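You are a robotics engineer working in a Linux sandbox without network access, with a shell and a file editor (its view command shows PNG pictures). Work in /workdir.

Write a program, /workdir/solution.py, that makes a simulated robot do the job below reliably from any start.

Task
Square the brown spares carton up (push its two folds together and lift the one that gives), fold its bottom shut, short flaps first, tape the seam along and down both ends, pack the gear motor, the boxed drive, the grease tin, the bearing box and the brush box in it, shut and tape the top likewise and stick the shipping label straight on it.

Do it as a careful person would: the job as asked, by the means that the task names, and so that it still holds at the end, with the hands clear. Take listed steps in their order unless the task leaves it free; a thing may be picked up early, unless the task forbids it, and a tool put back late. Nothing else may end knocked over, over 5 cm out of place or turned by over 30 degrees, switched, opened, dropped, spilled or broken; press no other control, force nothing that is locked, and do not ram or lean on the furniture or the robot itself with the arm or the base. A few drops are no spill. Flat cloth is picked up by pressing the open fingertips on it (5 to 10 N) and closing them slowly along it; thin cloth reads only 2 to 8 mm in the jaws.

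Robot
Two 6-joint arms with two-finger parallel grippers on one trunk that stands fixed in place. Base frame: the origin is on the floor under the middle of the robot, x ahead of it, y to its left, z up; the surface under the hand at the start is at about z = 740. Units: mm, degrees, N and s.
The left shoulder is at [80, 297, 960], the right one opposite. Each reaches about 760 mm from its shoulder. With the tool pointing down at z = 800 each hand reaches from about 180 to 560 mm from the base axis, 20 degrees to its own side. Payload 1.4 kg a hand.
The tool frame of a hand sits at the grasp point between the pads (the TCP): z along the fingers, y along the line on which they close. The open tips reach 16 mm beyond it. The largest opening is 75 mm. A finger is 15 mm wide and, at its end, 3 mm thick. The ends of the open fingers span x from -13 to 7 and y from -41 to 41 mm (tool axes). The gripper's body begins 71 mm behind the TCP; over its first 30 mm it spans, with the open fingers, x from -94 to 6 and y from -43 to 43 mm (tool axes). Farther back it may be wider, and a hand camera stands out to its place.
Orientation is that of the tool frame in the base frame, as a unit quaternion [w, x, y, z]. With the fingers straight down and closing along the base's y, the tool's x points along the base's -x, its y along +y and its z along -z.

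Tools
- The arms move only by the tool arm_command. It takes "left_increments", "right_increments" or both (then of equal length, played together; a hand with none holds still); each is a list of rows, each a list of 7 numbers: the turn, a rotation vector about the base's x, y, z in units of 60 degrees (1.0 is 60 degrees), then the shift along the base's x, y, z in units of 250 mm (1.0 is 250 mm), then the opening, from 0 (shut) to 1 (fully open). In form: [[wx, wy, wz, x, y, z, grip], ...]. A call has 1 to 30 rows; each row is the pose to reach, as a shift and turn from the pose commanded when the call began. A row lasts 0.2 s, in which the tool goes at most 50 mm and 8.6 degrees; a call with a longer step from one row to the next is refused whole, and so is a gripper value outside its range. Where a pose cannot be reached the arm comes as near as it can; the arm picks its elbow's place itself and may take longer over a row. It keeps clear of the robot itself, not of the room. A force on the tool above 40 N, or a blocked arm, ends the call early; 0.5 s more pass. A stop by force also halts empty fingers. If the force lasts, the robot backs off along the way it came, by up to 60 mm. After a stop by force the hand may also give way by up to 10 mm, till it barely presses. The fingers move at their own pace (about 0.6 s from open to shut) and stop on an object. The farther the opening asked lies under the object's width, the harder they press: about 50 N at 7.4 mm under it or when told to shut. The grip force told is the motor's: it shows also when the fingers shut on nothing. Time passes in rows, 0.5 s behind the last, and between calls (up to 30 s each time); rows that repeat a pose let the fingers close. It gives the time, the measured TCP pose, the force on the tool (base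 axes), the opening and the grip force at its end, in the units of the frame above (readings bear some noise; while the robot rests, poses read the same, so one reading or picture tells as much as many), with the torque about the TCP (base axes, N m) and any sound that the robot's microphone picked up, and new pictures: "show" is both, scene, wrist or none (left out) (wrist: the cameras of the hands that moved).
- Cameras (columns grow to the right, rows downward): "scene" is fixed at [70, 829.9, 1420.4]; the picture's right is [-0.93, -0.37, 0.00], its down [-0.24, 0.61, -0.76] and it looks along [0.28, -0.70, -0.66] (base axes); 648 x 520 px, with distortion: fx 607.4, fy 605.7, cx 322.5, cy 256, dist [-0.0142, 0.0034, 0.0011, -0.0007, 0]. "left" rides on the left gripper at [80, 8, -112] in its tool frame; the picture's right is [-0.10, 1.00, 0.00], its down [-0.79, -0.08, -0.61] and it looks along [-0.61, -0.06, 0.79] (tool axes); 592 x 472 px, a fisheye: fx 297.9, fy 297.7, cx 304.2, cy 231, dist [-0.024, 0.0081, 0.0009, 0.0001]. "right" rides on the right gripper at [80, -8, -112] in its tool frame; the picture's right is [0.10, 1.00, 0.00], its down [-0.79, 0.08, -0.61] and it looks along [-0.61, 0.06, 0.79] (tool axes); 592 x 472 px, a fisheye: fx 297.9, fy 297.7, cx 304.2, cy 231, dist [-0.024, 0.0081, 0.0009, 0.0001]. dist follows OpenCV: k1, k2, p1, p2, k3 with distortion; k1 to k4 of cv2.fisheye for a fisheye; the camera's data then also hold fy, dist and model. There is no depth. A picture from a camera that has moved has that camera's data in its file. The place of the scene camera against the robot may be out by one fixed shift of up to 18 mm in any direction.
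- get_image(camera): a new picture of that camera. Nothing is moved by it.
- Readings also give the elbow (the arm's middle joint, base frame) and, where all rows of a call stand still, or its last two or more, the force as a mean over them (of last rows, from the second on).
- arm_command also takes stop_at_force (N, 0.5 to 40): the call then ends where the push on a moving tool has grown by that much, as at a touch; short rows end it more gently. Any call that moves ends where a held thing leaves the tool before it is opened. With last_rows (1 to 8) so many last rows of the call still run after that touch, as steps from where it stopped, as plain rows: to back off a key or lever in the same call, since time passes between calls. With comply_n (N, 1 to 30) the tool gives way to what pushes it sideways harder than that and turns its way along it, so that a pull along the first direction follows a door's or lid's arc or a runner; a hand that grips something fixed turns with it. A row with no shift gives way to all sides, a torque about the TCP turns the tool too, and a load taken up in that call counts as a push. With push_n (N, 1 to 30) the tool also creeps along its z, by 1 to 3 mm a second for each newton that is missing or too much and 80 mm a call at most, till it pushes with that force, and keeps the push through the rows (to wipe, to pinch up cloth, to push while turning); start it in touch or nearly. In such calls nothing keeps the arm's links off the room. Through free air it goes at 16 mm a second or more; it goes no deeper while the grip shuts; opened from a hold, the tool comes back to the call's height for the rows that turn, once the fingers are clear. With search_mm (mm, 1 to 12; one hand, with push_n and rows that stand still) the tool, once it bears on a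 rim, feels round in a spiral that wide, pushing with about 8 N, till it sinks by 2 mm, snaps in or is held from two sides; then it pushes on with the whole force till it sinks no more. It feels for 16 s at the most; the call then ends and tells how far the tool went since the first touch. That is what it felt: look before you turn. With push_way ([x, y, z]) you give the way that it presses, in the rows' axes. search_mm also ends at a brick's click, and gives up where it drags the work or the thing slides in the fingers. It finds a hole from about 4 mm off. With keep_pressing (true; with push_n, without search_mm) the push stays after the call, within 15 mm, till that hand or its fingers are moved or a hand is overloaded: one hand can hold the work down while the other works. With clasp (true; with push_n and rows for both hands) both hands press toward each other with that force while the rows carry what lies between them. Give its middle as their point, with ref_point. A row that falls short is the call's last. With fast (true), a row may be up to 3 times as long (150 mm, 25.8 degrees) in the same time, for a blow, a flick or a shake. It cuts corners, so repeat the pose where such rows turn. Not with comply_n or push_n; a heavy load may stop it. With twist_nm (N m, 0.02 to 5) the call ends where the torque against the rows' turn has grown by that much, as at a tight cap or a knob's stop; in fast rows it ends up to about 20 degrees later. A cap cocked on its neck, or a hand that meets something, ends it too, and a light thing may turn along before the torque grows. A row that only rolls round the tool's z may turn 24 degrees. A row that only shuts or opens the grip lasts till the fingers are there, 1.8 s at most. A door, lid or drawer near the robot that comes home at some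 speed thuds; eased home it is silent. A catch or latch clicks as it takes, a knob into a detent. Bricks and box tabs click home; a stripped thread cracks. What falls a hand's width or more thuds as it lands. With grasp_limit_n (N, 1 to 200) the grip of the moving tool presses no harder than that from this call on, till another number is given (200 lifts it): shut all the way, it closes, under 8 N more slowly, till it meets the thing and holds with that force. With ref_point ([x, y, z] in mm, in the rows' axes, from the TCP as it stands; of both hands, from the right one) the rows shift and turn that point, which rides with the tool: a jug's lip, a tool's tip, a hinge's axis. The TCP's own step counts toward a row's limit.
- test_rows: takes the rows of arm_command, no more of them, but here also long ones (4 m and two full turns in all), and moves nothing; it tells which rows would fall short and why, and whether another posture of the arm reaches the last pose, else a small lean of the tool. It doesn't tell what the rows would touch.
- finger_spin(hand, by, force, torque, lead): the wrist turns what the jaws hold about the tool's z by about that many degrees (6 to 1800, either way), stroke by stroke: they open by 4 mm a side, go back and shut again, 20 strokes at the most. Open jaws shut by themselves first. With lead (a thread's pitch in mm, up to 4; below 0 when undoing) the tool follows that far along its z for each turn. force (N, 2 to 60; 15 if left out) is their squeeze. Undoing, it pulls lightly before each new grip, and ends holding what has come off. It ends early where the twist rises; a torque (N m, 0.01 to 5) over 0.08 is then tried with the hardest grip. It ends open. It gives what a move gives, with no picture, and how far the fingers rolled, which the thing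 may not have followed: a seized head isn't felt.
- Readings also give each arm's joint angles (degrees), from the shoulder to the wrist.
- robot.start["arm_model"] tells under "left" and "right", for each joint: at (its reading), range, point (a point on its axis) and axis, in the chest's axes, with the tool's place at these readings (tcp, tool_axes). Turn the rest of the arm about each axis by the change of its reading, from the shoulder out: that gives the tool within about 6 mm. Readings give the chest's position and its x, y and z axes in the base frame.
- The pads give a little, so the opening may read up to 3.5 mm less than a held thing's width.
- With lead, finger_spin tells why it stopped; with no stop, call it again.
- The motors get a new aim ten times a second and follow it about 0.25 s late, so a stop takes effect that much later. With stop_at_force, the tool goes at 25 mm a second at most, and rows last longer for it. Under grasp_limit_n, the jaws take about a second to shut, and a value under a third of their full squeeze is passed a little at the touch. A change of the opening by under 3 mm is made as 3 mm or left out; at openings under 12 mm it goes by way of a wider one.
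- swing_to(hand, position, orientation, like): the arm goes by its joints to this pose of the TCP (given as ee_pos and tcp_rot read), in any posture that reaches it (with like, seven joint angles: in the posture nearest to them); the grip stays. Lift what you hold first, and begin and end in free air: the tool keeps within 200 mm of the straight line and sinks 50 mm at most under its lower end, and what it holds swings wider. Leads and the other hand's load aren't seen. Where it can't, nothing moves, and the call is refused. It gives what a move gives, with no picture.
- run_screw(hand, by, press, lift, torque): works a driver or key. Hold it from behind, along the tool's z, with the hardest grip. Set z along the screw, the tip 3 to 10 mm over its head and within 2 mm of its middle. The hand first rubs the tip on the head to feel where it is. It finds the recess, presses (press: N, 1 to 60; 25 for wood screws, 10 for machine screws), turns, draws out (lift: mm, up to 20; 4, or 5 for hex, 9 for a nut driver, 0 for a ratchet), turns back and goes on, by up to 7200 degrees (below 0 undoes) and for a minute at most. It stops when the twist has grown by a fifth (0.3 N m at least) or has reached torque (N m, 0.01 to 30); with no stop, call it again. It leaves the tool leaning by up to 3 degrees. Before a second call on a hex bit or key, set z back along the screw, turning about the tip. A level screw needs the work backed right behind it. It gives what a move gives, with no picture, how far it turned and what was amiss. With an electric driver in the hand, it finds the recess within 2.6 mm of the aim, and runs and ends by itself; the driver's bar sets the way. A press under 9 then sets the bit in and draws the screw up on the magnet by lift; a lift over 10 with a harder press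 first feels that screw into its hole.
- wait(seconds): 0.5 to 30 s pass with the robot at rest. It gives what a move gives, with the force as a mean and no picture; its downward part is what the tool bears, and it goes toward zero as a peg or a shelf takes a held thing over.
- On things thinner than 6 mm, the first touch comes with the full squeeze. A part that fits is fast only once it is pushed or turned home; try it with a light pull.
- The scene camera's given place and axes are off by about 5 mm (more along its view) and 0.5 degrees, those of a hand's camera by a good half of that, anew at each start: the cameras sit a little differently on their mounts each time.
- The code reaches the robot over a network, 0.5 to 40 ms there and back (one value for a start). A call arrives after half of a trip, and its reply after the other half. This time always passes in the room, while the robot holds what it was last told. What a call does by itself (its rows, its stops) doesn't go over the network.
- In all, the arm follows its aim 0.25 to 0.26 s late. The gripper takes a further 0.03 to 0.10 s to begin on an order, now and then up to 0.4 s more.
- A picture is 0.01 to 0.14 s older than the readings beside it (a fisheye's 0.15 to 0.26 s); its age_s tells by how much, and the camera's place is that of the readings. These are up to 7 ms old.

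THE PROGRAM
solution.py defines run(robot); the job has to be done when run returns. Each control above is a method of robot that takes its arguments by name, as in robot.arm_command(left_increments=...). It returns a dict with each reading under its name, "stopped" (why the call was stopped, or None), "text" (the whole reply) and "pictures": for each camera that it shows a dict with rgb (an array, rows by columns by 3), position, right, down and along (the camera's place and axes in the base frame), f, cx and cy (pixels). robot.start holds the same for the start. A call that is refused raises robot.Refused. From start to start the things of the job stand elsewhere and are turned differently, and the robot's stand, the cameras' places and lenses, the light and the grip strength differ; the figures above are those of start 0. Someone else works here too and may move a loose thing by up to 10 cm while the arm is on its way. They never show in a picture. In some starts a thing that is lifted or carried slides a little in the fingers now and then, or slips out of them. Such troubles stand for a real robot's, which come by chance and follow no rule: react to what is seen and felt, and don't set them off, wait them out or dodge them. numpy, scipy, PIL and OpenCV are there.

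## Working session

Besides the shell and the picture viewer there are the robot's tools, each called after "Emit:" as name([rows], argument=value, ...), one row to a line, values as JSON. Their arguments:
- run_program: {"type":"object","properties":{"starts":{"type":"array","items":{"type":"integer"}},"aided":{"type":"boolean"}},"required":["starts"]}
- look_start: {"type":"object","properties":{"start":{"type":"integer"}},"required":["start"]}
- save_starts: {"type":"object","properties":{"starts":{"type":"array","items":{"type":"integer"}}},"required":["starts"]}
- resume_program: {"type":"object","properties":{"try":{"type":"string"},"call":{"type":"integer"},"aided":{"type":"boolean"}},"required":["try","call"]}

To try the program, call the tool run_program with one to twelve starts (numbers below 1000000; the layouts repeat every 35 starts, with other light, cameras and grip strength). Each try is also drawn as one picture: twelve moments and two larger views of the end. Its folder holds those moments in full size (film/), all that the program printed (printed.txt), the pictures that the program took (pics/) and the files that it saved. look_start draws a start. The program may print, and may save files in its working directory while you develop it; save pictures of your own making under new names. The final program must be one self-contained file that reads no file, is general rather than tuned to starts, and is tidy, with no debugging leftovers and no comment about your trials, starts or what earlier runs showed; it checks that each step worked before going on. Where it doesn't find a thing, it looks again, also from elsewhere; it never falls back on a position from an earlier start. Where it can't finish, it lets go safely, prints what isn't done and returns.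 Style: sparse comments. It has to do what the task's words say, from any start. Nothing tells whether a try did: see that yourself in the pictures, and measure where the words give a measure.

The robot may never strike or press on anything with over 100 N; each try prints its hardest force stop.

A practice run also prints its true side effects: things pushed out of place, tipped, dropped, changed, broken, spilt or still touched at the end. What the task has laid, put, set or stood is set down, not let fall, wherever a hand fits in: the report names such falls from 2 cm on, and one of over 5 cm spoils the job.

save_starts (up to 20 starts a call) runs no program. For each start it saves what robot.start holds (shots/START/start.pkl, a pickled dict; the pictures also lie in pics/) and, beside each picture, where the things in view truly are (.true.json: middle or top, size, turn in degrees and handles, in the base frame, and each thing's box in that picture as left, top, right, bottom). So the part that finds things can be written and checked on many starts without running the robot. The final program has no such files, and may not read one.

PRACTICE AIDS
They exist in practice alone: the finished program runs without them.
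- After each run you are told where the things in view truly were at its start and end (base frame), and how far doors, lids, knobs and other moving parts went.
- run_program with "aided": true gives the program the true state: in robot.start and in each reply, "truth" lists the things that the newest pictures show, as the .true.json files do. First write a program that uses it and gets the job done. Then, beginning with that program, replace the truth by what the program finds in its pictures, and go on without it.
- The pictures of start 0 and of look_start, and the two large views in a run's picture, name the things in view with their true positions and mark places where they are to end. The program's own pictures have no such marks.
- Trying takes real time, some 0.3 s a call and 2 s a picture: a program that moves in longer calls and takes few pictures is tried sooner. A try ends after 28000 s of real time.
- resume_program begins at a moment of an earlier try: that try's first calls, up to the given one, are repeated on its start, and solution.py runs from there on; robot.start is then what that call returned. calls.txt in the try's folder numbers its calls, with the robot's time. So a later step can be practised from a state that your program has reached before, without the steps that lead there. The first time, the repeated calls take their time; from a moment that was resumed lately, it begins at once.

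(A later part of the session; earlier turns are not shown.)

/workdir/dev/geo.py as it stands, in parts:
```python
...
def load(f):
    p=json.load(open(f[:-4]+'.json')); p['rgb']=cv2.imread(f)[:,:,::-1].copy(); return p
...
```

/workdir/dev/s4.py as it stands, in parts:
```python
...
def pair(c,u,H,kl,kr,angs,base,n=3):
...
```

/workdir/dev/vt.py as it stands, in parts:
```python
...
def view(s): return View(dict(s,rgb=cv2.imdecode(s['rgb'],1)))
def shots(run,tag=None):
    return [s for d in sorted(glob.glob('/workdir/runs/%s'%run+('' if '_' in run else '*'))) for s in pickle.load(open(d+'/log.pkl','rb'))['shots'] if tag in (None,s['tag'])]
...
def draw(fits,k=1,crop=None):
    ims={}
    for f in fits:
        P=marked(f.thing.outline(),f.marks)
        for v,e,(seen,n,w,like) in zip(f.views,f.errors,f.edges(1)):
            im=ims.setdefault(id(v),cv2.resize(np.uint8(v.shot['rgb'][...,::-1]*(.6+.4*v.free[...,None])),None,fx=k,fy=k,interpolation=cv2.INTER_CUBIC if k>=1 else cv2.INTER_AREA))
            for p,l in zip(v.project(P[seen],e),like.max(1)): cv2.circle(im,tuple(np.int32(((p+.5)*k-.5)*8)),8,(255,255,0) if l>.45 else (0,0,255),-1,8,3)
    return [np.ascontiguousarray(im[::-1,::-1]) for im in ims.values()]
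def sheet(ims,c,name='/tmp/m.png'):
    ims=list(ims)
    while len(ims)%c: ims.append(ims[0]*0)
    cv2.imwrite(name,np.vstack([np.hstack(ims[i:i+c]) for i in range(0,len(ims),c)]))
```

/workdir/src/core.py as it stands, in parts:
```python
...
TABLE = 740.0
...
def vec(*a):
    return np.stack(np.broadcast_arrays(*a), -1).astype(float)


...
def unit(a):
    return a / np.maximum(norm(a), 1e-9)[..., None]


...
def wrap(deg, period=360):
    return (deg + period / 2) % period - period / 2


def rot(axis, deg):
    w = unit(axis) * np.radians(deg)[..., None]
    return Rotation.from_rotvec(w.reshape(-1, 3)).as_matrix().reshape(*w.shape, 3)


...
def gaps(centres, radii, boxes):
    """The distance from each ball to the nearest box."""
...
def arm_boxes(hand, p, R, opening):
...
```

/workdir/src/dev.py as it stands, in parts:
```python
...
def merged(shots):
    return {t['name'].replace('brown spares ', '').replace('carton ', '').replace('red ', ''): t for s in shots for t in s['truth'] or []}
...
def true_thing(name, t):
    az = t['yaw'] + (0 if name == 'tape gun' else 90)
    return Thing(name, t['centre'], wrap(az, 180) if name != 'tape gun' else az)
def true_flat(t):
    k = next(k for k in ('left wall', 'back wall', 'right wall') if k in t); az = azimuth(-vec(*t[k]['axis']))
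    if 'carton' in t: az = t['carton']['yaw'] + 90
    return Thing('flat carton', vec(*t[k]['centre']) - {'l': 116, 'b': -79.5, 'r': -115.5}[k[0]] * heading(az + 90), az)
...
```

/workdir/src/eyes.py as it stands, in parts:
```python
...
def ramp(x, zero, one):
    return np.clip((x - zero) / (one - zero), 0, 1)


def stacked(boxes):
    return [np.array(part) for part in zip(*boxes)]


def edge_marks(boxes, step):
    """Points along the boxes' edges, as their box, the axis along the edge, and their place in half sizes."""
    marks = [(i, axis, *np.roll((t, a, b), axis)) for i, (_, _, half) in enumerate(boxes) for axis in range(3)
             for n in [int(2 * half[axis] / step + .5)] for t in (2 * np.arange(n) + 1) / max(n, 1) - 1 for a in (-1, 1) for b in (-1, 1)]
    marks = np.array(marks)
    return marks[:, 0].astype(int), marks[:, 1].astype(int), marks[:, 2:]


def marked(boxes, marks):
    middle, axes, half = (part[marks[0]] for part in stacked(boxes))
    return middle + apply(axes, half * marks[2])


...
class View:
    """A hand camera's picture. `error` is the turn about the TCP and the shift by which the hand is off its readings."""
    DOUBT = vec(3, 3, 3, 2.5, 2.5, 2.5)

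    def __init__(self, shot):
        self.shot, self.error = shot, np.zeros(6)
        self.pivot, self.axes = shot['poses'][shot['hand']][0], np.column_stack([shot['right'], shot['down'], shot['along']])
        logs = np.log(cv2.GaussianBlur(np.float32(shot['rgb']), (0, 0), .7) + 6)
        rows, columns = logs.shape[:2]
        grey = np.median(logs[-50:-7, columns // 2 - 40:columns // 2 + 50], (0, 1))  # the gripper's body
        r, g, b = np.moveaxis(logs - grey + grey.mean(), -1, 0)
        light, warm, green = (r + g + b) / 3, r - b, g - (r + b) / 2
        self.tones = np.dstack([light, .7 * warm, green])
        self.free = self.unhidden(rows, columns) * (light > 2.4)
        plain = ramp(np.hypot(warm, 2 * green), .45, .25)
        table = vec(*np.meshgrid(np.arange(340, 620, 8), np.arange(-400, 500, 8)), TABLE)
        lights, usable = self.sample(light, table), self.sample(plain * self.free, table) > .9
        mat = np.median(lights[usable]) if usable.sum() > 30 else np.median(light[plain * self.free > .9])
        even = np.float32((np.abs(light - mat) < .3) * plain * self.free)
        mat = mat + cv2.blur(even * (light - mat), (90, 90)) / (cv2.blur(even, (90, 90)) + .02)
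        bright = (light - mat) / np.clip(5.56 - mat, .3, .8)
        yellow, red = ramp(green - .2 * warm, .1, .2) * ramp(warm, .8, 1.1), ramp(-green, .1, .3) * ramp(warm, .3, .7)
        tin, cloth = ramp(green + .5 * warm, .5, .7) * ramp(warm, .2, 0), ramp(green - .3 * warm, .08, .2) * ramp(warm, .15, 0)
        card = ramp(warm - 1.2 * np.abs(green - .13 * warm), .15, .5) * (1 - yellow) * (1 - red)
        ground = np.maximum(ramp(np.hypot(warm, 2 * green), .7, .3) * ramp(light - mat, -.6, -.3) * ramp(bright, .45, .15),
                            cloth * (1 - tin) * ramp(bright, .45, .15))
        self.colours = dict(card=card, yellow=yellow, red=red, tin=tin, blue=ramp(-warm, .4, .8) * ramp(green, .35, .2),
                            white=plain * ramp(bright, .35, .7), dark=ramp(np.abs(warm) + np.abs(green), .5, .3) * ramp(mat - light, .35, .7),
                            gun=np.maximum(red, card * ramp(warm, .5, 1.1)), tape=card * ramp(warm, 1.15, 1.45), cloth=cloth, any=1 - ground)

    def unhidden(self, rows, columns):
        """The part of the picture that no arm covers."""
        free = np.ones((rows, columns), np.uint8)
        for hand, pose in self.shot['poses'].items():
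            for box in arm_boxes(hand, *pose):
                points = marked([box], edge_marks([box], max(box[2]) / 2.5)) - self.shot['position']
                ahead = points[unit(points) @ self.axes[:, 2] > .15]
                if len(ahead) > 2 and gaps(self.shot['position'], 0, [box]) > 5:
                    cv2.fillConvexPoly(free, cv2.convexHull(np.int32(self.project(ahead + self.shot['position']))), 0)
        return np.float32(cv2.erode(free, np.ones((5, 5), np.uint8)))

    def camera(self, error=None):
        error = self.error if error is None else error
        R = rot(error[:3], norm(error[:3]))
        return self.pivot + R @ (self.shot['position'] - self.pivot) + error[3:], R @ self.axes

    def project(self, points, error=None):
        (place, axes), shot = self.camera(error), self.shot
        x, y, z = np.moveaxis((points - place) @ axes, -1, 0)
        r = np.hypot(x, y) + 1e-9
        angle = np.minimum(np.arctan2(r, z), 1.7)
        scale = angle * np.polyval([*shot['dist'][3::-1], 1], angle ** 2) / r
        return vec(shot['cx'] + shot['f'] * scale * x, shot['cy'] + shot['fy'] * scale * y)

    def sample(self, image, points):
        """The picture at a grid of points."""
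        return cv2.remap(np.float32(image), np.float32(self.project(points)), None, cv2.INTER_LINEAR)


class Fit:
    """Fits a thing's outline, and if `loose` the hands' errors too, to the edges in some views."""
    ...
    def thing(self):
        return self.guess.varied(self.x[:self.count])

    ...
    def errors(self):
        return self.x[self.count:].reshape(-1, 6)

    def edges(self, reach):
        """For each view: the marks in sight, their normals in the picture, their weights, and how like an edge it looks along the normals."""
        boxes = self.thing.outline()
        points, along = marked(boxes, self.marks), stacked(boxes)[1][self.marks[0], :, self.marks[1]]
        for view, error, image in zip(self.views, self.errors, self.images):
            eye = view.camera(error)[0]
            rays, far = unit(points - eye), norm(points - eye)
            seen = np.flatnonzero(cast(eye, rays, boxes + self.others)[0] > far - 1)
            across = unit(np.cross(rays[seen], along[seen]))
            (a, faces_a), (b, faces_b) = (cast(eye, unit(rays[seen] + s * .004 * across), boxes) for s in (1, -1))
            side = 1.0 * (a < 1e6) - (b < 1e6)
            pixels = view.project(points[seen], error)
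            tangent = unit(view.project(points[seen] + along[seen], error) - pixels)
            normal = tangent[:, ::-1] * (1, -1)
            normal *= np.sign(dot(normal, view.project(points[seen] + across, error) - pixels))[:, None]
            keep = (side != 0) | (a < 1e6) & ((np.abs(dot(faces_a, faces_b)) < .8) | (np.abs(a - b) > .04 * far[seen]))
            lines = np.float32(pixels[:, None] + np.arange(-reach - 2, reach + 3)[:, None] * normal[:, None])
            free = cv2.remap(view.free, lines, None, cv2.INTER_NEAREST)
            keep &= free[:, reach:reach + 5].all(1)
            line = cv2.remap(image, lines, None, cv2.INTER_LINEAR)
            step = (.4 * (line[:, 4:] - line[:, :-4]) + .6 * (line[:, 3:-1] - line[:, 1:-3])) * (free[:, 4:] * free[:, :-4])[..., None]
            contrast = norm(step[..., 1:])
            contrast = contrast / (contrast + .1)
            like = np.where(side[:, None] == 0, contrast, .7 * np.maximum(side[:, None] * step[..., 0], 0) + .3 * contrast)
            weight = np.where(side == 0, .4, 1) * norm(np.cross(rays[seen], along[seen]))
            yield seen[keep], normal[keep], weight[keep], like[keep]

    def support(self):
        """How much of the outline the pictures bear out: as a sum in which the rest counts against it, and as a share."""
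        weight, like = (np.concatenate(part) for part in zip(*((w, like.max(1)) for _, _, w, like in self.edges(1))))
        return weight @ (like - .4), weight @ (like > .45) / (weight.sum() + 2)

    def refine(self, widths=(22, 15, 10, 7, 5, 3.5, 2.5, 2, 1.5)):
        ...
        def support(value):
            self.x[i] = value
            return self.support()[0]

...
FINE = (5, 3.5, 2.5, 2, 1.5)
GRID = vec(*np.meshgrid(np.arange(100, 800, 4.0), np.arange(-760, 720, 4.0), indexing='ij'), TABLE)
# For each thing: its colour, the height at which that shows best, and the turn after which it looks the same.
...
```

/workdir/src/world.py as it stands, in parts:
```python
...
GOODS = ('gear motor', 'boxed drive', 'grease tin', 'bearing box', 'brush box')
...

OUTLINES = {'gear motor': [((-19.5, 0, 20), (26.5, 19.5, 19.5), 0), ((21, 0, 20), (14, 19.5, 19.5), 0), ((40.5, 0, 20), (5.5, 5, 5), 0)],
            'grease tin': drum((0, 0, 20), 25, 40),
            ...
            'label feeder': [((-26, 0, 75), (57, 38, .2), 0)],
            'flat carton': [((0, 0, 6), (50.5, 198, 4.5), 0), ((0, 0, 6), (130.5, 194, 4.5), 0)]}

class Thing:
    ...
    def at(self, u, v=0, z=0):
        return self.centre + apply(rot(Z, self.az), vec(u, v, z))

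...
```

View /tmp/m.png

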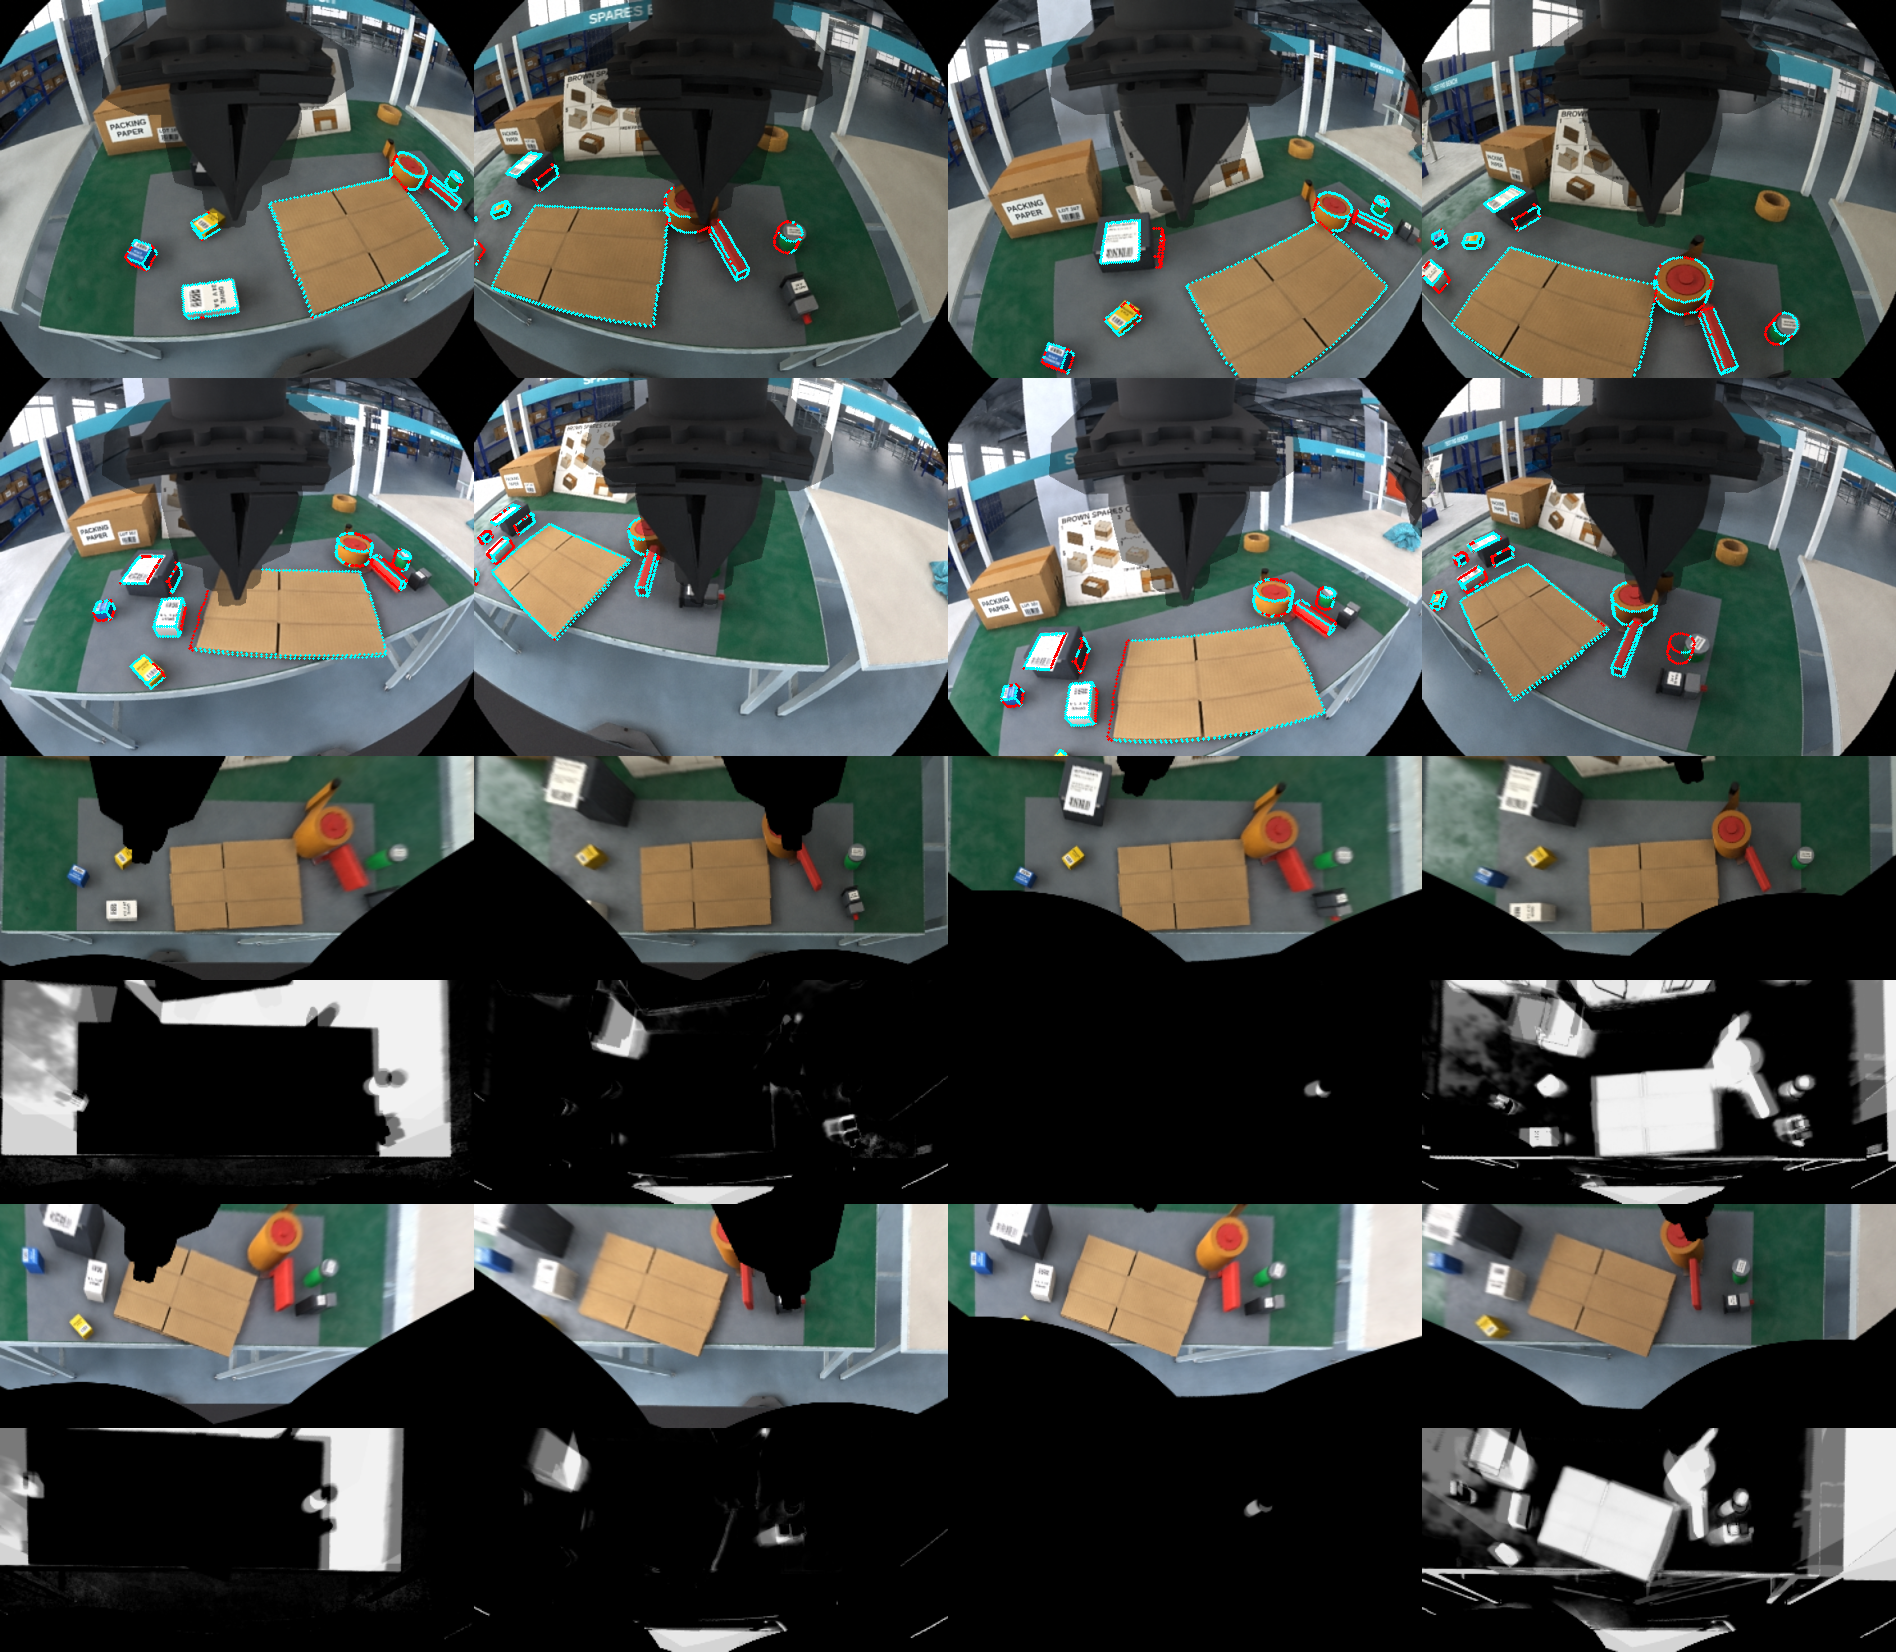

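```bash
cd /workdir; cat > /tmp/b.py <<'E'
exec(open('/workdir/dev/vt.py').read())
View.DOUBT=vec(6,6,6,15,15,15)
for n in (0,1,2,3,8,11,12):
    S=pickle.load(open('/workdir/data/survey%d.pkl'%n,'rb')); V=[view(s) for s in S]; T=true_flat(merged(S))
    for v in V:
        f=max((Fit([v],T,(.01,.01,.01)).refine(w+(22,15,10,7)+FINE) for w in ((),(40,30),(60,40,30))),key=lambda f:f.support()[0])
        print(n,v.shot['hand'][0],f.errors[0],'%.2f'%f.support()[1],end=' | ')
    print()
E
python3 /tmp/b.py; cat dev/camerr.py | head -40
```

```text
0 l [ 1.6  1.5 -2.2  7.9 -4.7  1.5] 0.93 | 0 r [ 3.7  2.   2.9 11.7 -5.7 -8.5] 0.95 | 0 l [ 1.5  1.3 -1.1  3.6  4.5 -6.5] 0.90 | 0 r [ 2.4  1.8  2.3 -1.6 -6.3 -5.5] 0.89 | 
1 l [ 2.3  3.5 -1.8  6.5 -0.2  3.5] 0.94 | 1 r [  1.9  -0.7  -0.4   8.4 -10.1  -9.1] 0.95 | 1 l [ 2.8  3.1 -1.5  9.9  2.2 -2.1] 0.93 | 1 r [  2.7  -0.2  -0.4   8.9 -12.4 -11.7] 0.93 | 
2 l [ 3.6 -4.8 -4.3 -3.9  1.9 13.8] 0.98 | 2 r [ -0.5   2.3   2.4  -2.4 -12.6 -14.9] 0.98 | 2 l [ 3.7 -4.9 -3.1 -6.6 -8.8 14.4] 0.99 | 2 r [ -1.2   1.9   1.5  -6.8 -16.2 -17.2] 0.99 | 
3 l [-0.1  1.9 -1.5  4.2  0.8  2.1] 0.98 | 3 r [  0.1   2.4   1.5  -0.4 -10.9  -6.3] 0.98 | 3 l [ 1.8  2.8 -0.5  2.3 -2.6  7.4] 0.99 | 3 r [ -0.3   2.3   0.8   1.2 -16.9 -11.6] 0.99 | 
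8 l [-0.   2.2 -1.2  0.1  6.9  0.4] 0.94 | 8 r [ 1.7  1.3  2.9  0.2 -6.   0.9] 0.98 | 8 l [  1.1   2.7  -0.2 -13.    7.6   0.9] 0.95 | 8 r [  0.9   1.9   2.4   0.4 -11.3   0.5] 0.99 | 
11 l [ 1.1  6.   0.1  6.1 11.5 -4.1] 0.98 | 11 r [ 2.4 -0.2 -4.1 -2.  -5.5 -3.2] 0.99 | 11 l [ 3.   5.7  0.7  6.5 10.1 -3. ] 0.99 | 11 r [ 2.9  0.8 -3.5 -1.4 -5.8 -3.4] 0.99 | 
12 l [ 4.   0.4 -0.1 -0.6  4.   5.5] 0.93 | 12 r [ 1.  -3.  -1.  -4.6 -7.4 -7. ] 0.98 | 12 l [ 4.1  0.   1.1 -3.  -3.9  8.2] 0.95 | 12 r [ 1.8 -2.5 -1.4 -7.3 -9.7 -5.5] 0.96 | 
import json,pickle,numpy as np,cv2
from scipy.optimize import least_squares
from scipy.spatial.transform import Rotation as Rot
def proj(p,P,R=None,t=None):
    if R is None: R=np.array([p['right'],p['down'],p['along']]).T; t=np.array(p['position'])
    X=(np.asarray(P,float)-t)@R
    if p['model']=='fisheye':
        r=np.hypot(X[:,0],X[:,1]); th=np.arctan2(r,X[:,2]); k=p['dist']
        td=th*(1+k[0]*th**2+k[1]*th**4+k[2]*th**6+k[3]*th**8); s=td/np.maximum(r,1e-9)
        return np.c_[p['f']*X[:,0]*s+p['cx'],p['fy']*X[:,1]*s+p['cy']]
    x,y=X[:,0]/X[:,2],X[:,1]/X[:,2]; r2=x*x+y*y; k=p['dist']; a=1+k[0]*r2+k[1]*r2**2+k[4]*r2**3
    return np.c_[p['f']*(x*a+2*k[2]*x*y+k[3]*(r2+2*x*x))+p['cx'],p['fy']*(y*a+k[2]*(r2+2*y*y)+2*k[3]*x*y)+p['cy']]
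def corners(t):
    s=np.array(t['size'])/2; a=np.radians(t['yaw']); R=np.array([[np.cos(a),-np.sin(a),0],[np.sin(a),np.cos(a),0],[0,0,1]])
    return np.array([[i,j,k] for i in(-1,1) for j in(-1,1) for k in(-1,1)])*s@R.T+t['centre']
if __name__=='__main__':
  for i in range(0,37,2):
    s=pickle.load(open(f'shots/{i}/start.pkl','rb'))
    for c in ['scene','left','right']:
        p=s['pictures'][c]; H,W=p['rgb'].shape[:2]
        th=[t for t in json.load(open(f'shots/{i}/pics/000_{c}.true.json'))['things'] if 'box' in t and 'size' in t and len(t['size'])==3 and t['name']!='red tape gun']
        R0=np.array([p['right'],p['down'],p['along']]).T; t0=np.array(p['position'])
        def res(v):
            R=Rot.from_rotvec(v[:3]).as_matrix()@R0; o=[]
            for t in th:
                u=proj(p,corners(t),R,t0+v[3:]); b=np.r_[u.min(0),u.max(0)]; B=np.array(t['box'])
                ok=(B>1)&(B<np.array([W,H,W,H])-2)
                o+=list((b-B)[ok])
            return np.r_[o,v[3:]*0.02]
        if len(th)<3: continue
        r=least_squares(res,np.zeros(6),loss='soft_l1')
        print(i,c,len(th),'rms0 %.1f rms %.1f'%(np.sqrt(np.mean(res(np.zeros(6))**2)),np.sqrt(np.mean(r.fun**2))),np.round(np.degrees(r.x[:3]),1),np.round(r.x[3:],1))
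```

```bash
cd /workdir; cat > /tmp/b.py <<'E'
exec(open('/workdir/dev/vt.py').read())
class G(Thing):
    d=np.zeros(5)
    def varied(s,x):
        t=Thing.varied(s,x); t.d=s.d+x[3:]; return t
    def outline(s):
        a,b,c,e,f=s.d
        return [(s.at(0,0,6+c),rot(Z,s.az),vec(50.5,198+b,4.5+e)),(s.at(0,0,6+c),rot(Z,s.az),vec(130.5+a,194+f,4.5+e))]
for n in (0,1,2,3,4,6,7,8,9,10,11,12):
    S=pickle.load(open('/workdir/data/survey%d.pkl'%n,'rb')); V=[view(s) for s in S]; T=true_flat(merged(S))
    f=Fit(V,G('flat carton',T.centre,T.az),(2,2,1,9,9,5,3,9)).refine((30,22,15,10,10,7,7)+FINE)
    print(n,f.x[:8],'%.2f'%f.support()[1],f.errors[:,3:].ravel())
E
python3 /tmp/b.py
```

```text
0 [-1.   1.8 -0.7  3.5  1.6 -3.3 -3.7  2.3] 0.92 [ 0.5 -3.   0.7  1.2 -0.8 -0.9  0.5  1.3  1.2 -0.6 -0.4 -0.1]
1 [-0.3  1.8 -0.6  3.  -0.   0.9 -3.9  0.4] 0.94 [-0.5 -0.7  0.6  0.4 -0.6 -1.2  0.2 -0.4  0.9  0.3 -1.1 -0.6]
2 [ 1.4  1.   0.3  1.5 -4.2  2.7 -4.4 -3.5] 0.99 [ 1.3 -0.6  1.3  0.3  1.1 -1.1 -2.9 -0.4  1.3 -0.9 -1.6 -2.2]
3 [ 0.3  2.6 -0.   2.  -1.5  3.1 -4.3 -1.4] 1.00 [ 2.6 -1.2 -0.1 -0.6  0.9 -1.  -2.3 -0.7  1.5 -0.3 -3.  -1.2]
4 [ 0.3 -0.2 -0.1  2.3  0.2  1.4 -4.4  0.4] 1.00 [ 0.9  0.5  1.   0.   0.8 -1.3 -1.2 -0.1  1.6 -0.2 -0.9 -1.6]
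6 [ 0.7  3.2  0.5  1.8  0.   0.1 -3.9  0.2] 0.99 [ 0.2 -2.4  0.  -1.  -0.1 -0.5  0.6 -0.4  0.4 -0.8 -2.2  0. ]
7 [ 0.4  1.8  0.1  1.9  0.8 -0.7 -3.9  0.9] 0.95 [-0.4 -0.4  1.2  0.9 -1.3 -0.2  0.5 -0.9  0.5 -1.6 -0.2 -1.4]
8 [ 0.6 -0.1 -0.6  0.3 -2.4 -0.4 -2.7 -2.4] 0.97 [ 1.9 -1.2 -0.1  0.6  0.3 -0.  -2.8  1.4  1.2 -0.6 -0.3 -1. ]
9 [ 0.2  2.3 -0.   1.5 -2.4  3.  -3.3 -2.1] 1.00 [ 1.6 -1.4 -0.1 -0.1  0.2 -0.9 -0.9 -0.2  1.1 -0.9 -2.2 -0.8]
10 [ 0.7  1.7  0.5  2.1 -1.3  5.2 -4.1 -1.2] 0.98 [ 1.4 -0.4  0.3 -0.3  0.1 -1.2 -1.6 -0.3  0.9 -0.5 -2.  -1.3]
11 [ 0.2 -0.2  0.5  2.2 -1.5  4.  -4.4 -1.3] 1.00 [ 0.2  0.5 -0.2  1.  -0.2 -0.7 -0.4  0.5  0.7 -1.  -0.5 -0.8]
12 [ 0.7  1.6  0.5  1.5 -1.1  1.8 -4.2 -1. ] 0.96 [ 1.8  0.2  0.6  0.1 -0.1 -1.  -1.4 -1.3 -0.  -1.6 -1.3 -0.1]
```

```bash
cd /workdir; python3 - <<'E'
s=open('src/world.py').read()
s=s.replace("[((0, 0, 6), (50.5, 198, 4.5), 0), ((0, 0, 6), (130.5, 194, 4.5), 0)]","[((0, 0, 10), (132, 196.5, .4), 0)]")
open('src/world.py','w').write(s)
s=open('src/eyes.py').read()
s=s.replace("DOUBT = vec(3, 3, 3, 2.5, 2.5, 2.5)","DOUBT = vec(3, 3, 3, 3, 3, 3)")
s=s.replace('''            pixels = view.project(points[seen], error)
            tangent''','''            pixels = view.project(points[seen], error)
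            tangent''')
s=s.replace("free = cv2.remap(view.free, lines, None, cv2.INTER_NEAREST)","free = look_up(view.free, lines)")
s=s.replace("line = cv2.remap(image, lines, None, cv2.INTER_LINEAR)","line = look_up(image, lines)")
s=s.replace("return cv2.remap(np.float32(image), np.float32(self.project(points)), None, cv2.INTER_LINEAR)","return look_up(image, self.project(points))")
s=s.replace("lines = np.float32(pixels[:, None] + np.arange(-reach - 2, reach + 3)[:, None] * normal[:, None])","lines = pixels[:, None] + np.arange(-reach - 2, reach + 3)[:, None] * normal[:, None]")
s=s.replace('''def stacked(boxes):''','''def look_up(image, pixels):
    if not pixels.size:
        return np.zeros(pixels.shape[:2] + image.shape[2:])
    return cv2.remap(np.float32(image), np.float32(pixels), None, cv2.INTER_LINEAR)


def stacked(boxes):''')
s=s[:s.index("GRID = vec(")]+'''GRID = vec(*np.meshgrid(np.arange(100, 840, 4.0), np.arange(-760, 720, 4.0), indexing='ij'), TABLE)
# For each thing: its colour, the height at which that shows best, and the turn after which it looks the same.
LOOKS = {'flat carton': ('card', 10, 180), 'tape gun': ('red', 45, 360), 'label feeder': ('white', 75, 180), 'boxed drive': ('white', 30, 180),
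         'bearing box': ('blue', 20, 90), 'brush box': ('yellow', 18, 180), 'grease tin': ('tin', 26, 1), 'gear motor': ('dark', 28, 360)}


def from_above(views, colour, height=0, others=()):
    """How much of a colour the views show on a level plane over the GRID, leaving out what other things account for."""
    points, masks = GRID + height * Z, [view.free * view.uncovered(others) for view in views]
    shown = sum(view.sample(view.colours[colour] * mask, points) for view, mask in zip(views, masks))
    return shown / (sum(view.sample(mask, points) for view, mask in zip(views, masks)) + .2)


def candidates(views, name, others, allowed, count):
    """The places where a thing's colour best fills its footprint, each with that fill."""
    colour, height, period = LOOKS[name]
    own = np.float32(from_above(views, colour, height, others))
    shape = np.float32(from_above(views, 'any', height, others)) if colour in ('tin', 'dark') else own
    offsets, turns, fills = np.arange(-70, 71) * 4.0, np.arange(0, period, 12) - 90.0, []
    points = vec(*np.meshgrid(offsets, offsets, indexing='ij'), TABLE + height)
    for az in turns:
        gap = gaps(points, 0, [(c, R, half + 50 * Z) for c, R, half in Thing(name, (0, 0), az).outline()])
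        inside, ring = (np.float32(part / part.sum()) for part in (gap < 0, (gap > 6) & (gap < 30)))
        fills.append(np.minimum(cv2.filter2D(shape, -1, inside - ring), 3 * cv2.filter2D(own, -1, inside)) * allowed)
    fills = np.array(fills)
    for _ in range(count):
        k, i, j = np.unravel_index(fills.argmax(), fills.shape)
        yield Thing(name, GRID[i, j], turns[k]), fills[k, i, j]
        fills[np.ix_(np.abs(wrap(turns - turns[k], period)) < 40, *(np.abs(np.arange(n) - m) < 4 for n, m in zip(own.shape, (i, j))))] = 0


def find(views, name, others=(), allowed=1, loose=False):
    """The best fit of a thing among others, or None."""
    widths = (30, 22, 15, 10, 7) if loose else (7,)
    fits = [(Fit(views, thing, (30, 30, 15), loose, others).refine(widths + FINE), fill) for thing, fill in candidates(views, name, others, allowed, 5)]
    fit, fill = max(fits, key=lambda pair: pair[0].support()[1] + pair[1])
    fit.fill = fill
    return fit


def table_corner(views):
    """The table's near right corner, from where its green cloth begins."""
    cloth = cv2.blur(from_above(views, 'cloth'), (3, 3))
    front, right = (np.argmax(line[4:] - line[:-4] - .002 * np.arange(len(line) - 4)) + 2 for line in (
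        cloth[:80].mean(1) / cloth[:80].mean(1).max(), cloth[60:130, :90].mean(0)))
    return GRID[front, right]
'''
s=s.replace('''        self.free = self.unhidden(rows, columns) * (light > 2.4)''','''        self.free = self.uncovered([box for hand, pose in shot['poses'].items() for box in arm_boxes(hand, *pose)]) * (light > 2.4)''')
a=s.index("    def unhidden("); b=s.index("    def camera(")
s=s[:a]+'''    def uncovered(self, boxes):
        """The part of the picture that none of the boxes covers."""
        free, (eye, axes) = np.ones(self.tones.shape[:2], np.uint8), self.camera()
        for box in boxes:
            points = marked([box], edge_marks([box], max(box[2]) / 2.5))
            ahead = points[unit(points - eye) @ axes[:, 2] > .15]
            if len(ahead) > 2 and gaps(eye, 0, [box]) > 5:
                cv2.fillConvexPoly(free, cv2.convexHull(np.int32(self.project(ahead))), 0)
        return np.float32(cv2.erode(free, np.ones((5, 5), np.uint8)))

'''+s[b:]
open('src/eyes.py','w').write(s)
E
python3 /tmp/a.py
```

```text
 0 edge 204 -640 | flat [-6.  1.] -1 0.92 0.73 | tape -6 1 1 0.90 0.44 | labe 2 1 -2 0.96 0.87 | boxe 1 11 -1 0.54 0.83 | bear 0 5 -1 0.65 0.68 | brus -2 1 -4 0.99 0.62 | grea -4 0 0 0.73 0.38 | gear -7 4 0 0.55 0.60 4.0
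 1 edge 248 -684 | flat [-5.  2.] -0 0.92 0.62 | tape -6 4 1 0.85 0.42 | labe 3 1 0 0.98 0.88 | boxe 0 5 0 0.66 0.80 | bear 0 6 1 0.59 0.64 | brus -1 7 -12 0.84 0.65 | grea -6 1 0 0.69 0.36 | gear -10 11 -3 0.66 0.39 3.9
 2 edge 356 -536 | flat [5. 8.] 0 0.92 0.53 | tape 1 8 0 0.90 0.40 | labe 13 8 0 0.81 0.73 | boxe 11 8 0 0.54 0.73 | bear 13 10 -10 0.50 0.79 | brus 6 0 0 0.72 0.43 | grea 1 11 0 0.54 0.30 | gear -8 50 0 0.47 0.58 4.1
 3 edge 304 -584 | flat [-1.  5.] 0 0.96 0.63 | tape 0 7 0 0.91 0.44 | labe 4 5 0 0.96 0.83 | boxe 3 8 0 0.57 0.71 | bear 1 6 2 0.70 0.61 | brus 2 7 0 0.80 0.52 | grea 1 7 0 0.66 0.34 | gear 0 8 2 0.51 0.43 4.2
 4 edge 304 -692 | flat [-2. -3.] 0 0.97 0.76 | tape -2 -1 0 0.90 0.43 | labe 3 0 0 0.98 0.88 | boxe 4 0 1 0.49 0.78 | bear 1 -3 -1 0.78 0.74 | brus 0 -2 2 0.91 0.37 | grea -8 3 0 0.60 0.30 | gear -8 7 -7 0.51 0.50 4.2
 6 edge 200 -676 | flat [2. 6.] 1 0.96 0.77 | tape 4 6 1 0.86 0.42 | labe 2 6 0 0.76 0.82 | boxe 2 6 0 0.57 0.86 | bear -1 6 -1 0.58 0.70 | brus 1 13 -14 0.65 0.67 | grea 0 10 0 0.63 0.40 | gear 4 8 2 0.65 0.58 4.2
 7 edge 204 -736 | flat [-2.  5.] -0 0.96 0.75 | tape -4 2 0 0.85 0.41 | labe 3 0 0 0.88 0.85 | boxe 3 4 0 0.74 0.85 | bear 0 4 15 0.60 0.57 | brus 2 9 0 0.83 0.62 | grea -7 3 0 0.73 0.39 | gear -5 5 -2 0.63 0.49 4.2
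 8 edge 372 -688 | flat [ 3. -4.] -1 0.93 0.69 | tape -4 -1 0 0.91 0.41 | labe 12 -10 -1 0.99 0.88 | boxe 14 -3 -1 0.61 0.73 | bear 7 0 -2 0.68 0.61 | brus 14 -6 -2 0.88 0.61 | grea -16 0 0 0.61 0.30 | gear -12 6 0 0.61 0.40 4.2
 9 edge 352 -580 | flat [-1.  5.] 0 0.96 0.64 | tape -1 8 0 0.91 0.42 | labe 4 5 0 0.98 0.87 | boxe 3 5 0 0.61 0.81 | bear 1 7 1 0.60 0.69 | brus 4 7 -1 0.89 0.44 | grea 0 6 0 0.58 0.28 | gear -5 38 -79 0.45 0.55 4.2
10 edge 304 -648 | flat [-2.  2.] 1 0.95 0.70 | tape 1 3 1 0.92 0.44 | labe -4 3 0 0.98 0.85 | boxe -1 2 2 0.68 0.80 | bear -1 -4 0 0.63 0.65 | brus -3 1 0 0.81 0.57 | grea 2 -1 0 0.86 0.42 | gear 6 8 12 0.59 0.63 4.1
11 edge 248 -644 | flat [-2. -1.] 1 0.96 0.58 | tape 0 0 0 0.91 0.45 | labe 1 0 0 0.95 0.91 | boxe -1 -1 0 0.58 0.77 | bear 0 4 -2 0.63 0.68 | brus 0 2 0 0.82 0.73 | grea 0 0 0 0.80 0.39 | gear -2 2 -4 0.53 0.48 4.2
12 edge 304 -684 | flat [1. 2.] 1 0.91 0.62 | tape 3 6 1 0.89 0.43 | labe 1 4 1 0.95 0.83 | boxe 3 2 1 0.55 0.88 | bear -5 -3 27 0.55 0.48 | brus 1 3 1 0.79 0.68 | grea 5 6 0 0.73 0.42 | gear -7 36 50 0.37 0.42 4.3
```

```bash
cd /workdir; cat > /tmp/b.py <<'E'
exec(open('/workdir/dev/vt.py').read())
ims=[];seen={}
for run in ('071','072','073','074','075'):
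  for s in shots(run):
    name=s['tag']
    if name in GOODS and seen.get(name,0)<2:
        seen[name]=seen.get(name,0)+1
        t=merged([s]); 
        if name not in t: continue
        T=true_thing(name,t[name]); v=view(s)
        f=max((Fit([v],T.varied((4,-4,5+a)),(15,15,10)).refine((15,10,7)+FINE) for a in (0,180)),key=lambda f:f.support()[0])
        print(run,name,f.thing.centre-T.centre,'%.1f'%wrap(f.thing.az-T.az,180),f.errors[0],'%.2f'%f.support()[1],t[name]['size'])
        ims+=[draw([f],1.3)[0][200:614,170:600]]
sheet(ims,5)
E
python3 /tmp/b.py
```

```text
072 gear motor [-3.9 -9.   0. ] 2.2 [ 0.9 -0.   0.3  0.3  0.2  2.2] 0.45 [40.0, 92.0, 40.0]
073 boxed drive [4.5 4.2 0. ] 2.1 [-0.   0.5  0.2 -0.  -0.3 -0.4] 0.97 [50.0, 85.0, 32.0]
073 grease tin [-4.3 -6.5  0. ] 7.1 [ 3.3 -1.7 -0.2  0.3  0.1  2. ] 0.71 [50.0, 50.0, 40.0]
073 bearing box [ 1.6 -1.3  0. ] 0.6 [-1.4  2.1  0.4  0.1 -0.1  0.1] 0.37 [42.0, 42.0, 28.0]
073 brush box [ 3.3 -1.3  0. ] 1.8 [-4.1 -0.2  0.3  0.  -0.1 -1.5] 0.47 [36.0, 56.0, 22.0]
074 brush box [8.1 3.4 0. ] -1.0 [-1.1 -0.3  0.7 -0.2 -0.3 -0.3] 0.37 [36.0, 56.0, 22.0]
075 boxed drive [3.8 4.6 0. ] 2.8 [-1.   0.1  0.2  0.  -0.3  1.4] 0.97 [50.0, 85.0, 32.0]
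075 grease tin [-5.1 -5.2  0. ] 3.4 [ 4.3 -1.6  0.1  0.4  0.1  3.5] 0.91 [50.0, 50.0, 40.0]
075 bearing box [-3.5  2.5  0. ] -0.2 [ 0.7  0.3  0.4  0.3 -0.3  0.5] 0.36 [42.0, 42.0, 28.0]
```

View /tmp/m.png

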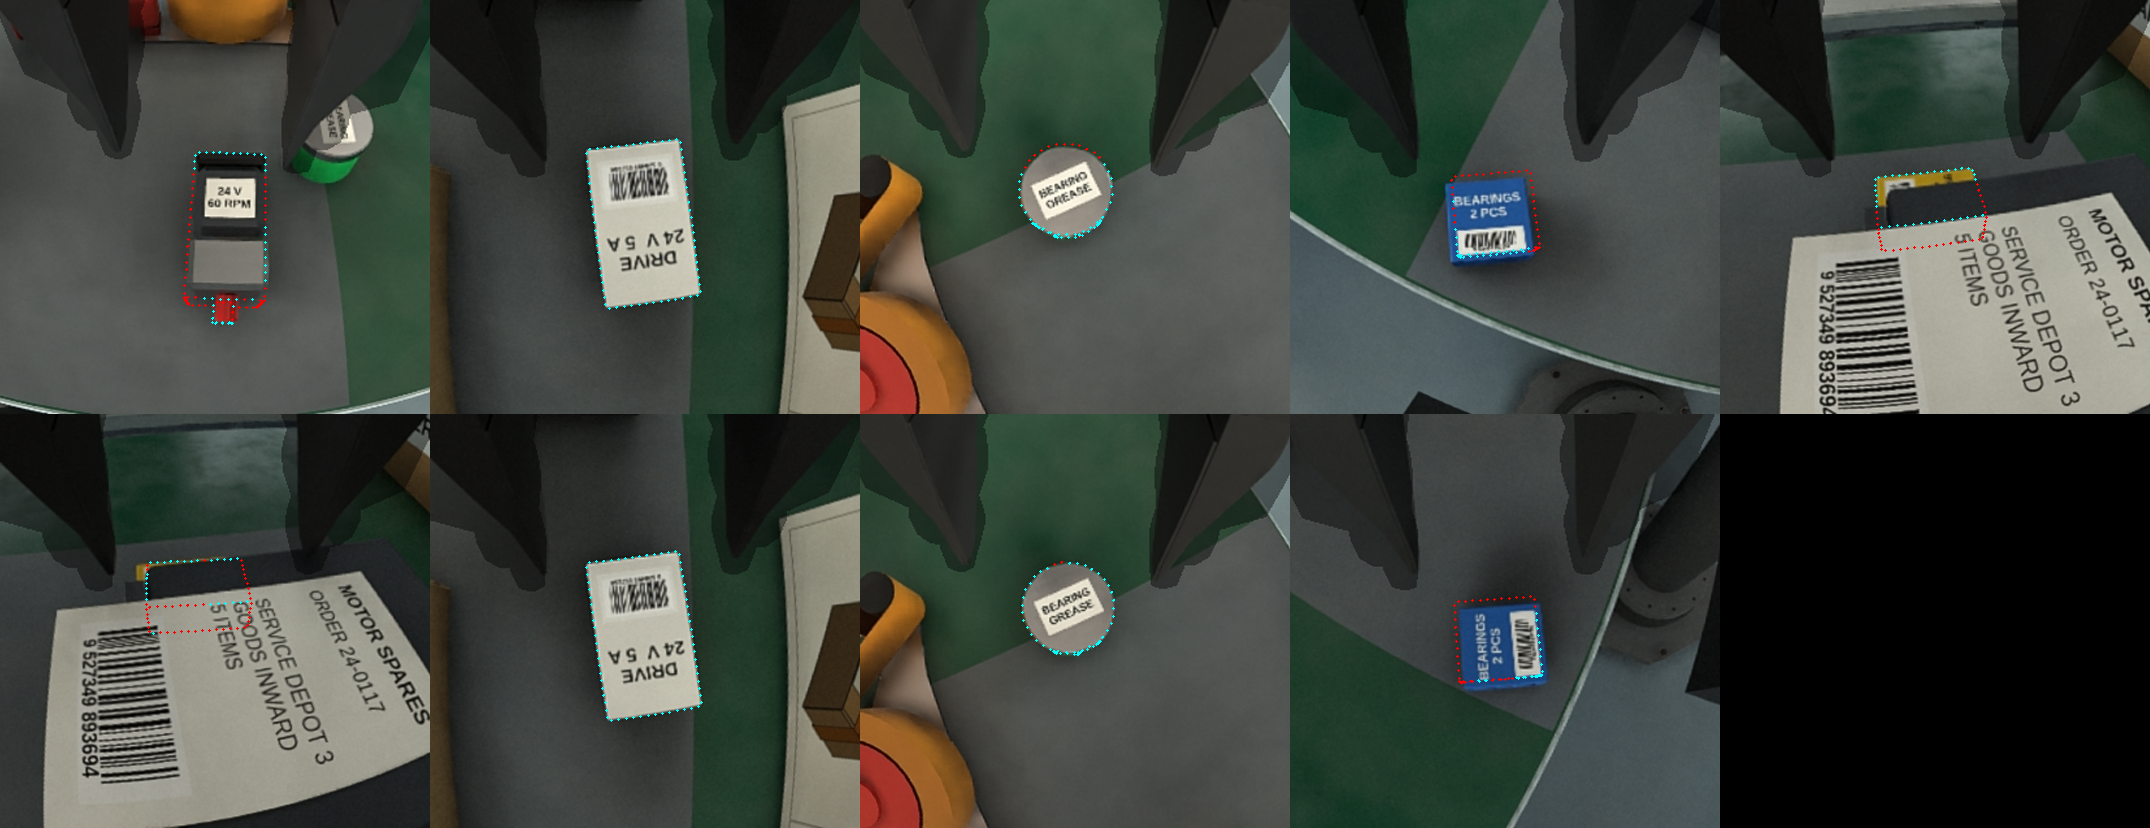

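```bash
cd /workdir; python3 - <<'E'
s=open('src/eyes.py').read()
s=s.replace('''        tin, cloth = ramp(green + .5 * warm, .5, .7) * ramp(warm, .2, 0), ramp(green - .3 * warm, .08, .2) * ramp(warm, .15, 0)
''','''        tin, blue = ramp(green + .5 * warm, .5, .7) * ramp(warm, .2, 0), ramp(-warm, .4, .8) * ramp(green + .3 * warm, .15, 0)
        cloth = ramp(green - .3 * warm, .08, .2) * ramp(warm, .15, 0) * (1 - blue)
''')
s=s.replace("blue=ramp(-warm, .4, .8) * ramp(green, .35, .2),","blue=blue,")
s=s.replace('''    shown = sum(view.sample(view.colours[colour] * mask, points) for view, mask in zip(views, masks))
    return shown / (sum(view.sample(mask, points) for view, mask in zip(views, masks)) + .2)
''','''    steep = [unit(view.camera()[0] - points)[..., 2] ** 3 for view in views]
    shown = sum(w * view.sample(view.colours[colour] * mask, points) for view, mask, w in zip(views, masks, steep))
    return shown / (sum(w * view.sample(mask, points) for view, mask, w in zip(views, masks, steep)) + .05)
''')
s=s.replace("'gear motor': [((-19.5, 0, 20), (26.5, 19.5, 19.5), 0)","'gear motor': [((-19.5, 0, 20), (26.5, 18.5, 18.5), 0)")
open('src/eyes.py','w').write(s)
E
python3 /tmp/b.py; python3 /tmp/a.py | cut -c1-16,95-
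```

```text
072 gear motor [-3.9 -9.   0. ] 2.2 [ 0.9 -0.   0.3  0.3  0.2  2.2] 0.45 [40.0, 92.0, 40.0]
073 boxed drive [4.5 4.2 0. ] 2.1 [-0.   0.5  0.2 -0.  -0.3 -0.4] 0.97 [50.0, 85.0, 32.0]
073 grease tin [-4.3 -6.5  0. ] 7.1 [ 3.3 -1.7 -0.2  0.3  0.1  2. ] 0.71 [50.0, 50.0, 40.0]
073 bearing box [0.5 1.7 0. ] 0.7 [ 0.2 -1.1  0.5  0.1 -0.2 -1.8] 0.85 [42.0, 42.0, 28.0]
073 brush box [ 3.3 -1.3  0. ] 1.8 [-4.1 -0.2  0.3  0.  -0.1 -1.5] 0.47 [36.0, 56.0, 22.0]
074 brush box [8.1 3.4 0. ] -1.0 [-1.1 -0.3  0.7 -0.2 -0.3 -0.3] 0.37 [36.0, 56.0, 22.0]
075 boxed drive [3.8 4.6 0. ] 2.8 [-1.   0.1  0.2  0.  -0.3  1.4] 0.97 [50.0, 85.0, 32.0]
075 grease tin [-5.1 -5.2  0. ] 3.4 [ 4.3 -1.6  0.1  0.4  0.1  3.5] 0.91 [50.0, 50.0, 40.0]
075 bearing box [-5.2  3.   0. ] -0.5 [-1.5 -1.5  0.4  0.4 -0.3 -3. ] 0.89 [42.0, 42.0, 28.0]
 0 edge 200 -640 | boxe 1 11 -1 0.54 0.86 | bear 1 5 -1 0.87 0.73 | brus -2 1 -3 0.99 0.65 | grea -4 -1 0 0.73 0.49 | gear -7 4 0 0.54 0.72 4.5
 1 edge 248 -688| boxe 0 5 0 0.66 0.85 | bear 1 9 2 0.89 0.64 | brus 0 6 1 0.90 0.67 | grea -7 1 0 0.72 0.47 | gear -10 11 -3 0.65 0.49 4.4
 2 edge 356 -536oxe 11 8 0 0.54 0.77 | bear 14 13 -3 0.59 0.73 | brus 6 0 0 0.72 0.45 | grea 2 11 0 0.48 0.37 | gear -1 6 0 0.59 0.55 4.3
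 3 edge 304 -584boxe 3 8 0 0.56 0.78 | bear 3 5 0 0.91 0.61 | brus 2 7 -1 0.80 0.60 | grea 1 7 0 0.66 0.46 | gear 0 8 2 0.51 0.55 4.3
 4 edge 304 -692| boxe 4 0 1 0.48 0.85 | bear 0 0 0 0.94 0.71 | brus -1 -2 2 0.91 0.42 | grea -8 2 0 0.61 0.39 | gear -9 6 0 0.50 0.57 4.3
 6 edge 200 -676xe 2 6 0 0.57 0.89 | bear -1 6 0 0.82 0.58 | brus 0 9 0 0.74 0.67 | grea 0 10 0 0.63 0.53 | gear 4 8 2 0.65 0.67 4.4
 7 edge 204 -740| boxe 3 4 0 0.74 0.90 | bear 0 5 0 0.85 0.58 | brus 2 9 0 0.83 0.65 | grea -6 2 0 0.73 0.49 | gear -5 5 -2 0.64 0.59 4.5
 8 edge 372 -6880.84 | boxe 14 -3 -1 0.61 0.83 | bear 9 -5 0 0.94 0.55 | brus 14 -6 -1 0.86 0.64 | grea -16 0 0 0.62 0.40 | gear -12 6 0 0.61 0.53 4.5
 9 edge 352 -584 boxe 3 5 0 0.61 0.85 | bear 4 8 -3 0.83 0.63 | brus 4 7 -1 0.89 0.57 | grea -1 6 0 0.61 0.41 | gear 1 20 2 0.53 0.51 4.4
10 edge 300 -648 boxe -1 2 2 0.69 0.86 | bear -1 -1 0 0.91 0.57 | brus -3 1 0 0.80 0.64 | grea 2 -1 0 0.86 0.59 | gear -2 10 -1 0.58 0.64 4.5
11 edge 248 -644boxe -1 -1 0 0.58 0.86 | bear 2 4 3 0.89 0.66 | brus 0 2 0 0.82 0.71 | grea 0 0 0 0.79 0.54 | gear -2 3 -4 0.53 0.61 4.5
12 edge 304 -684xe 3 2 1 0.54 0.88 | bear 1 0 2 0.86 0.51 | brus 1 3 1 0.79 0.73 | grea 5 6 0 0.73 0.54 | gear -4 34 48 0.39 0.38 4.5
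```

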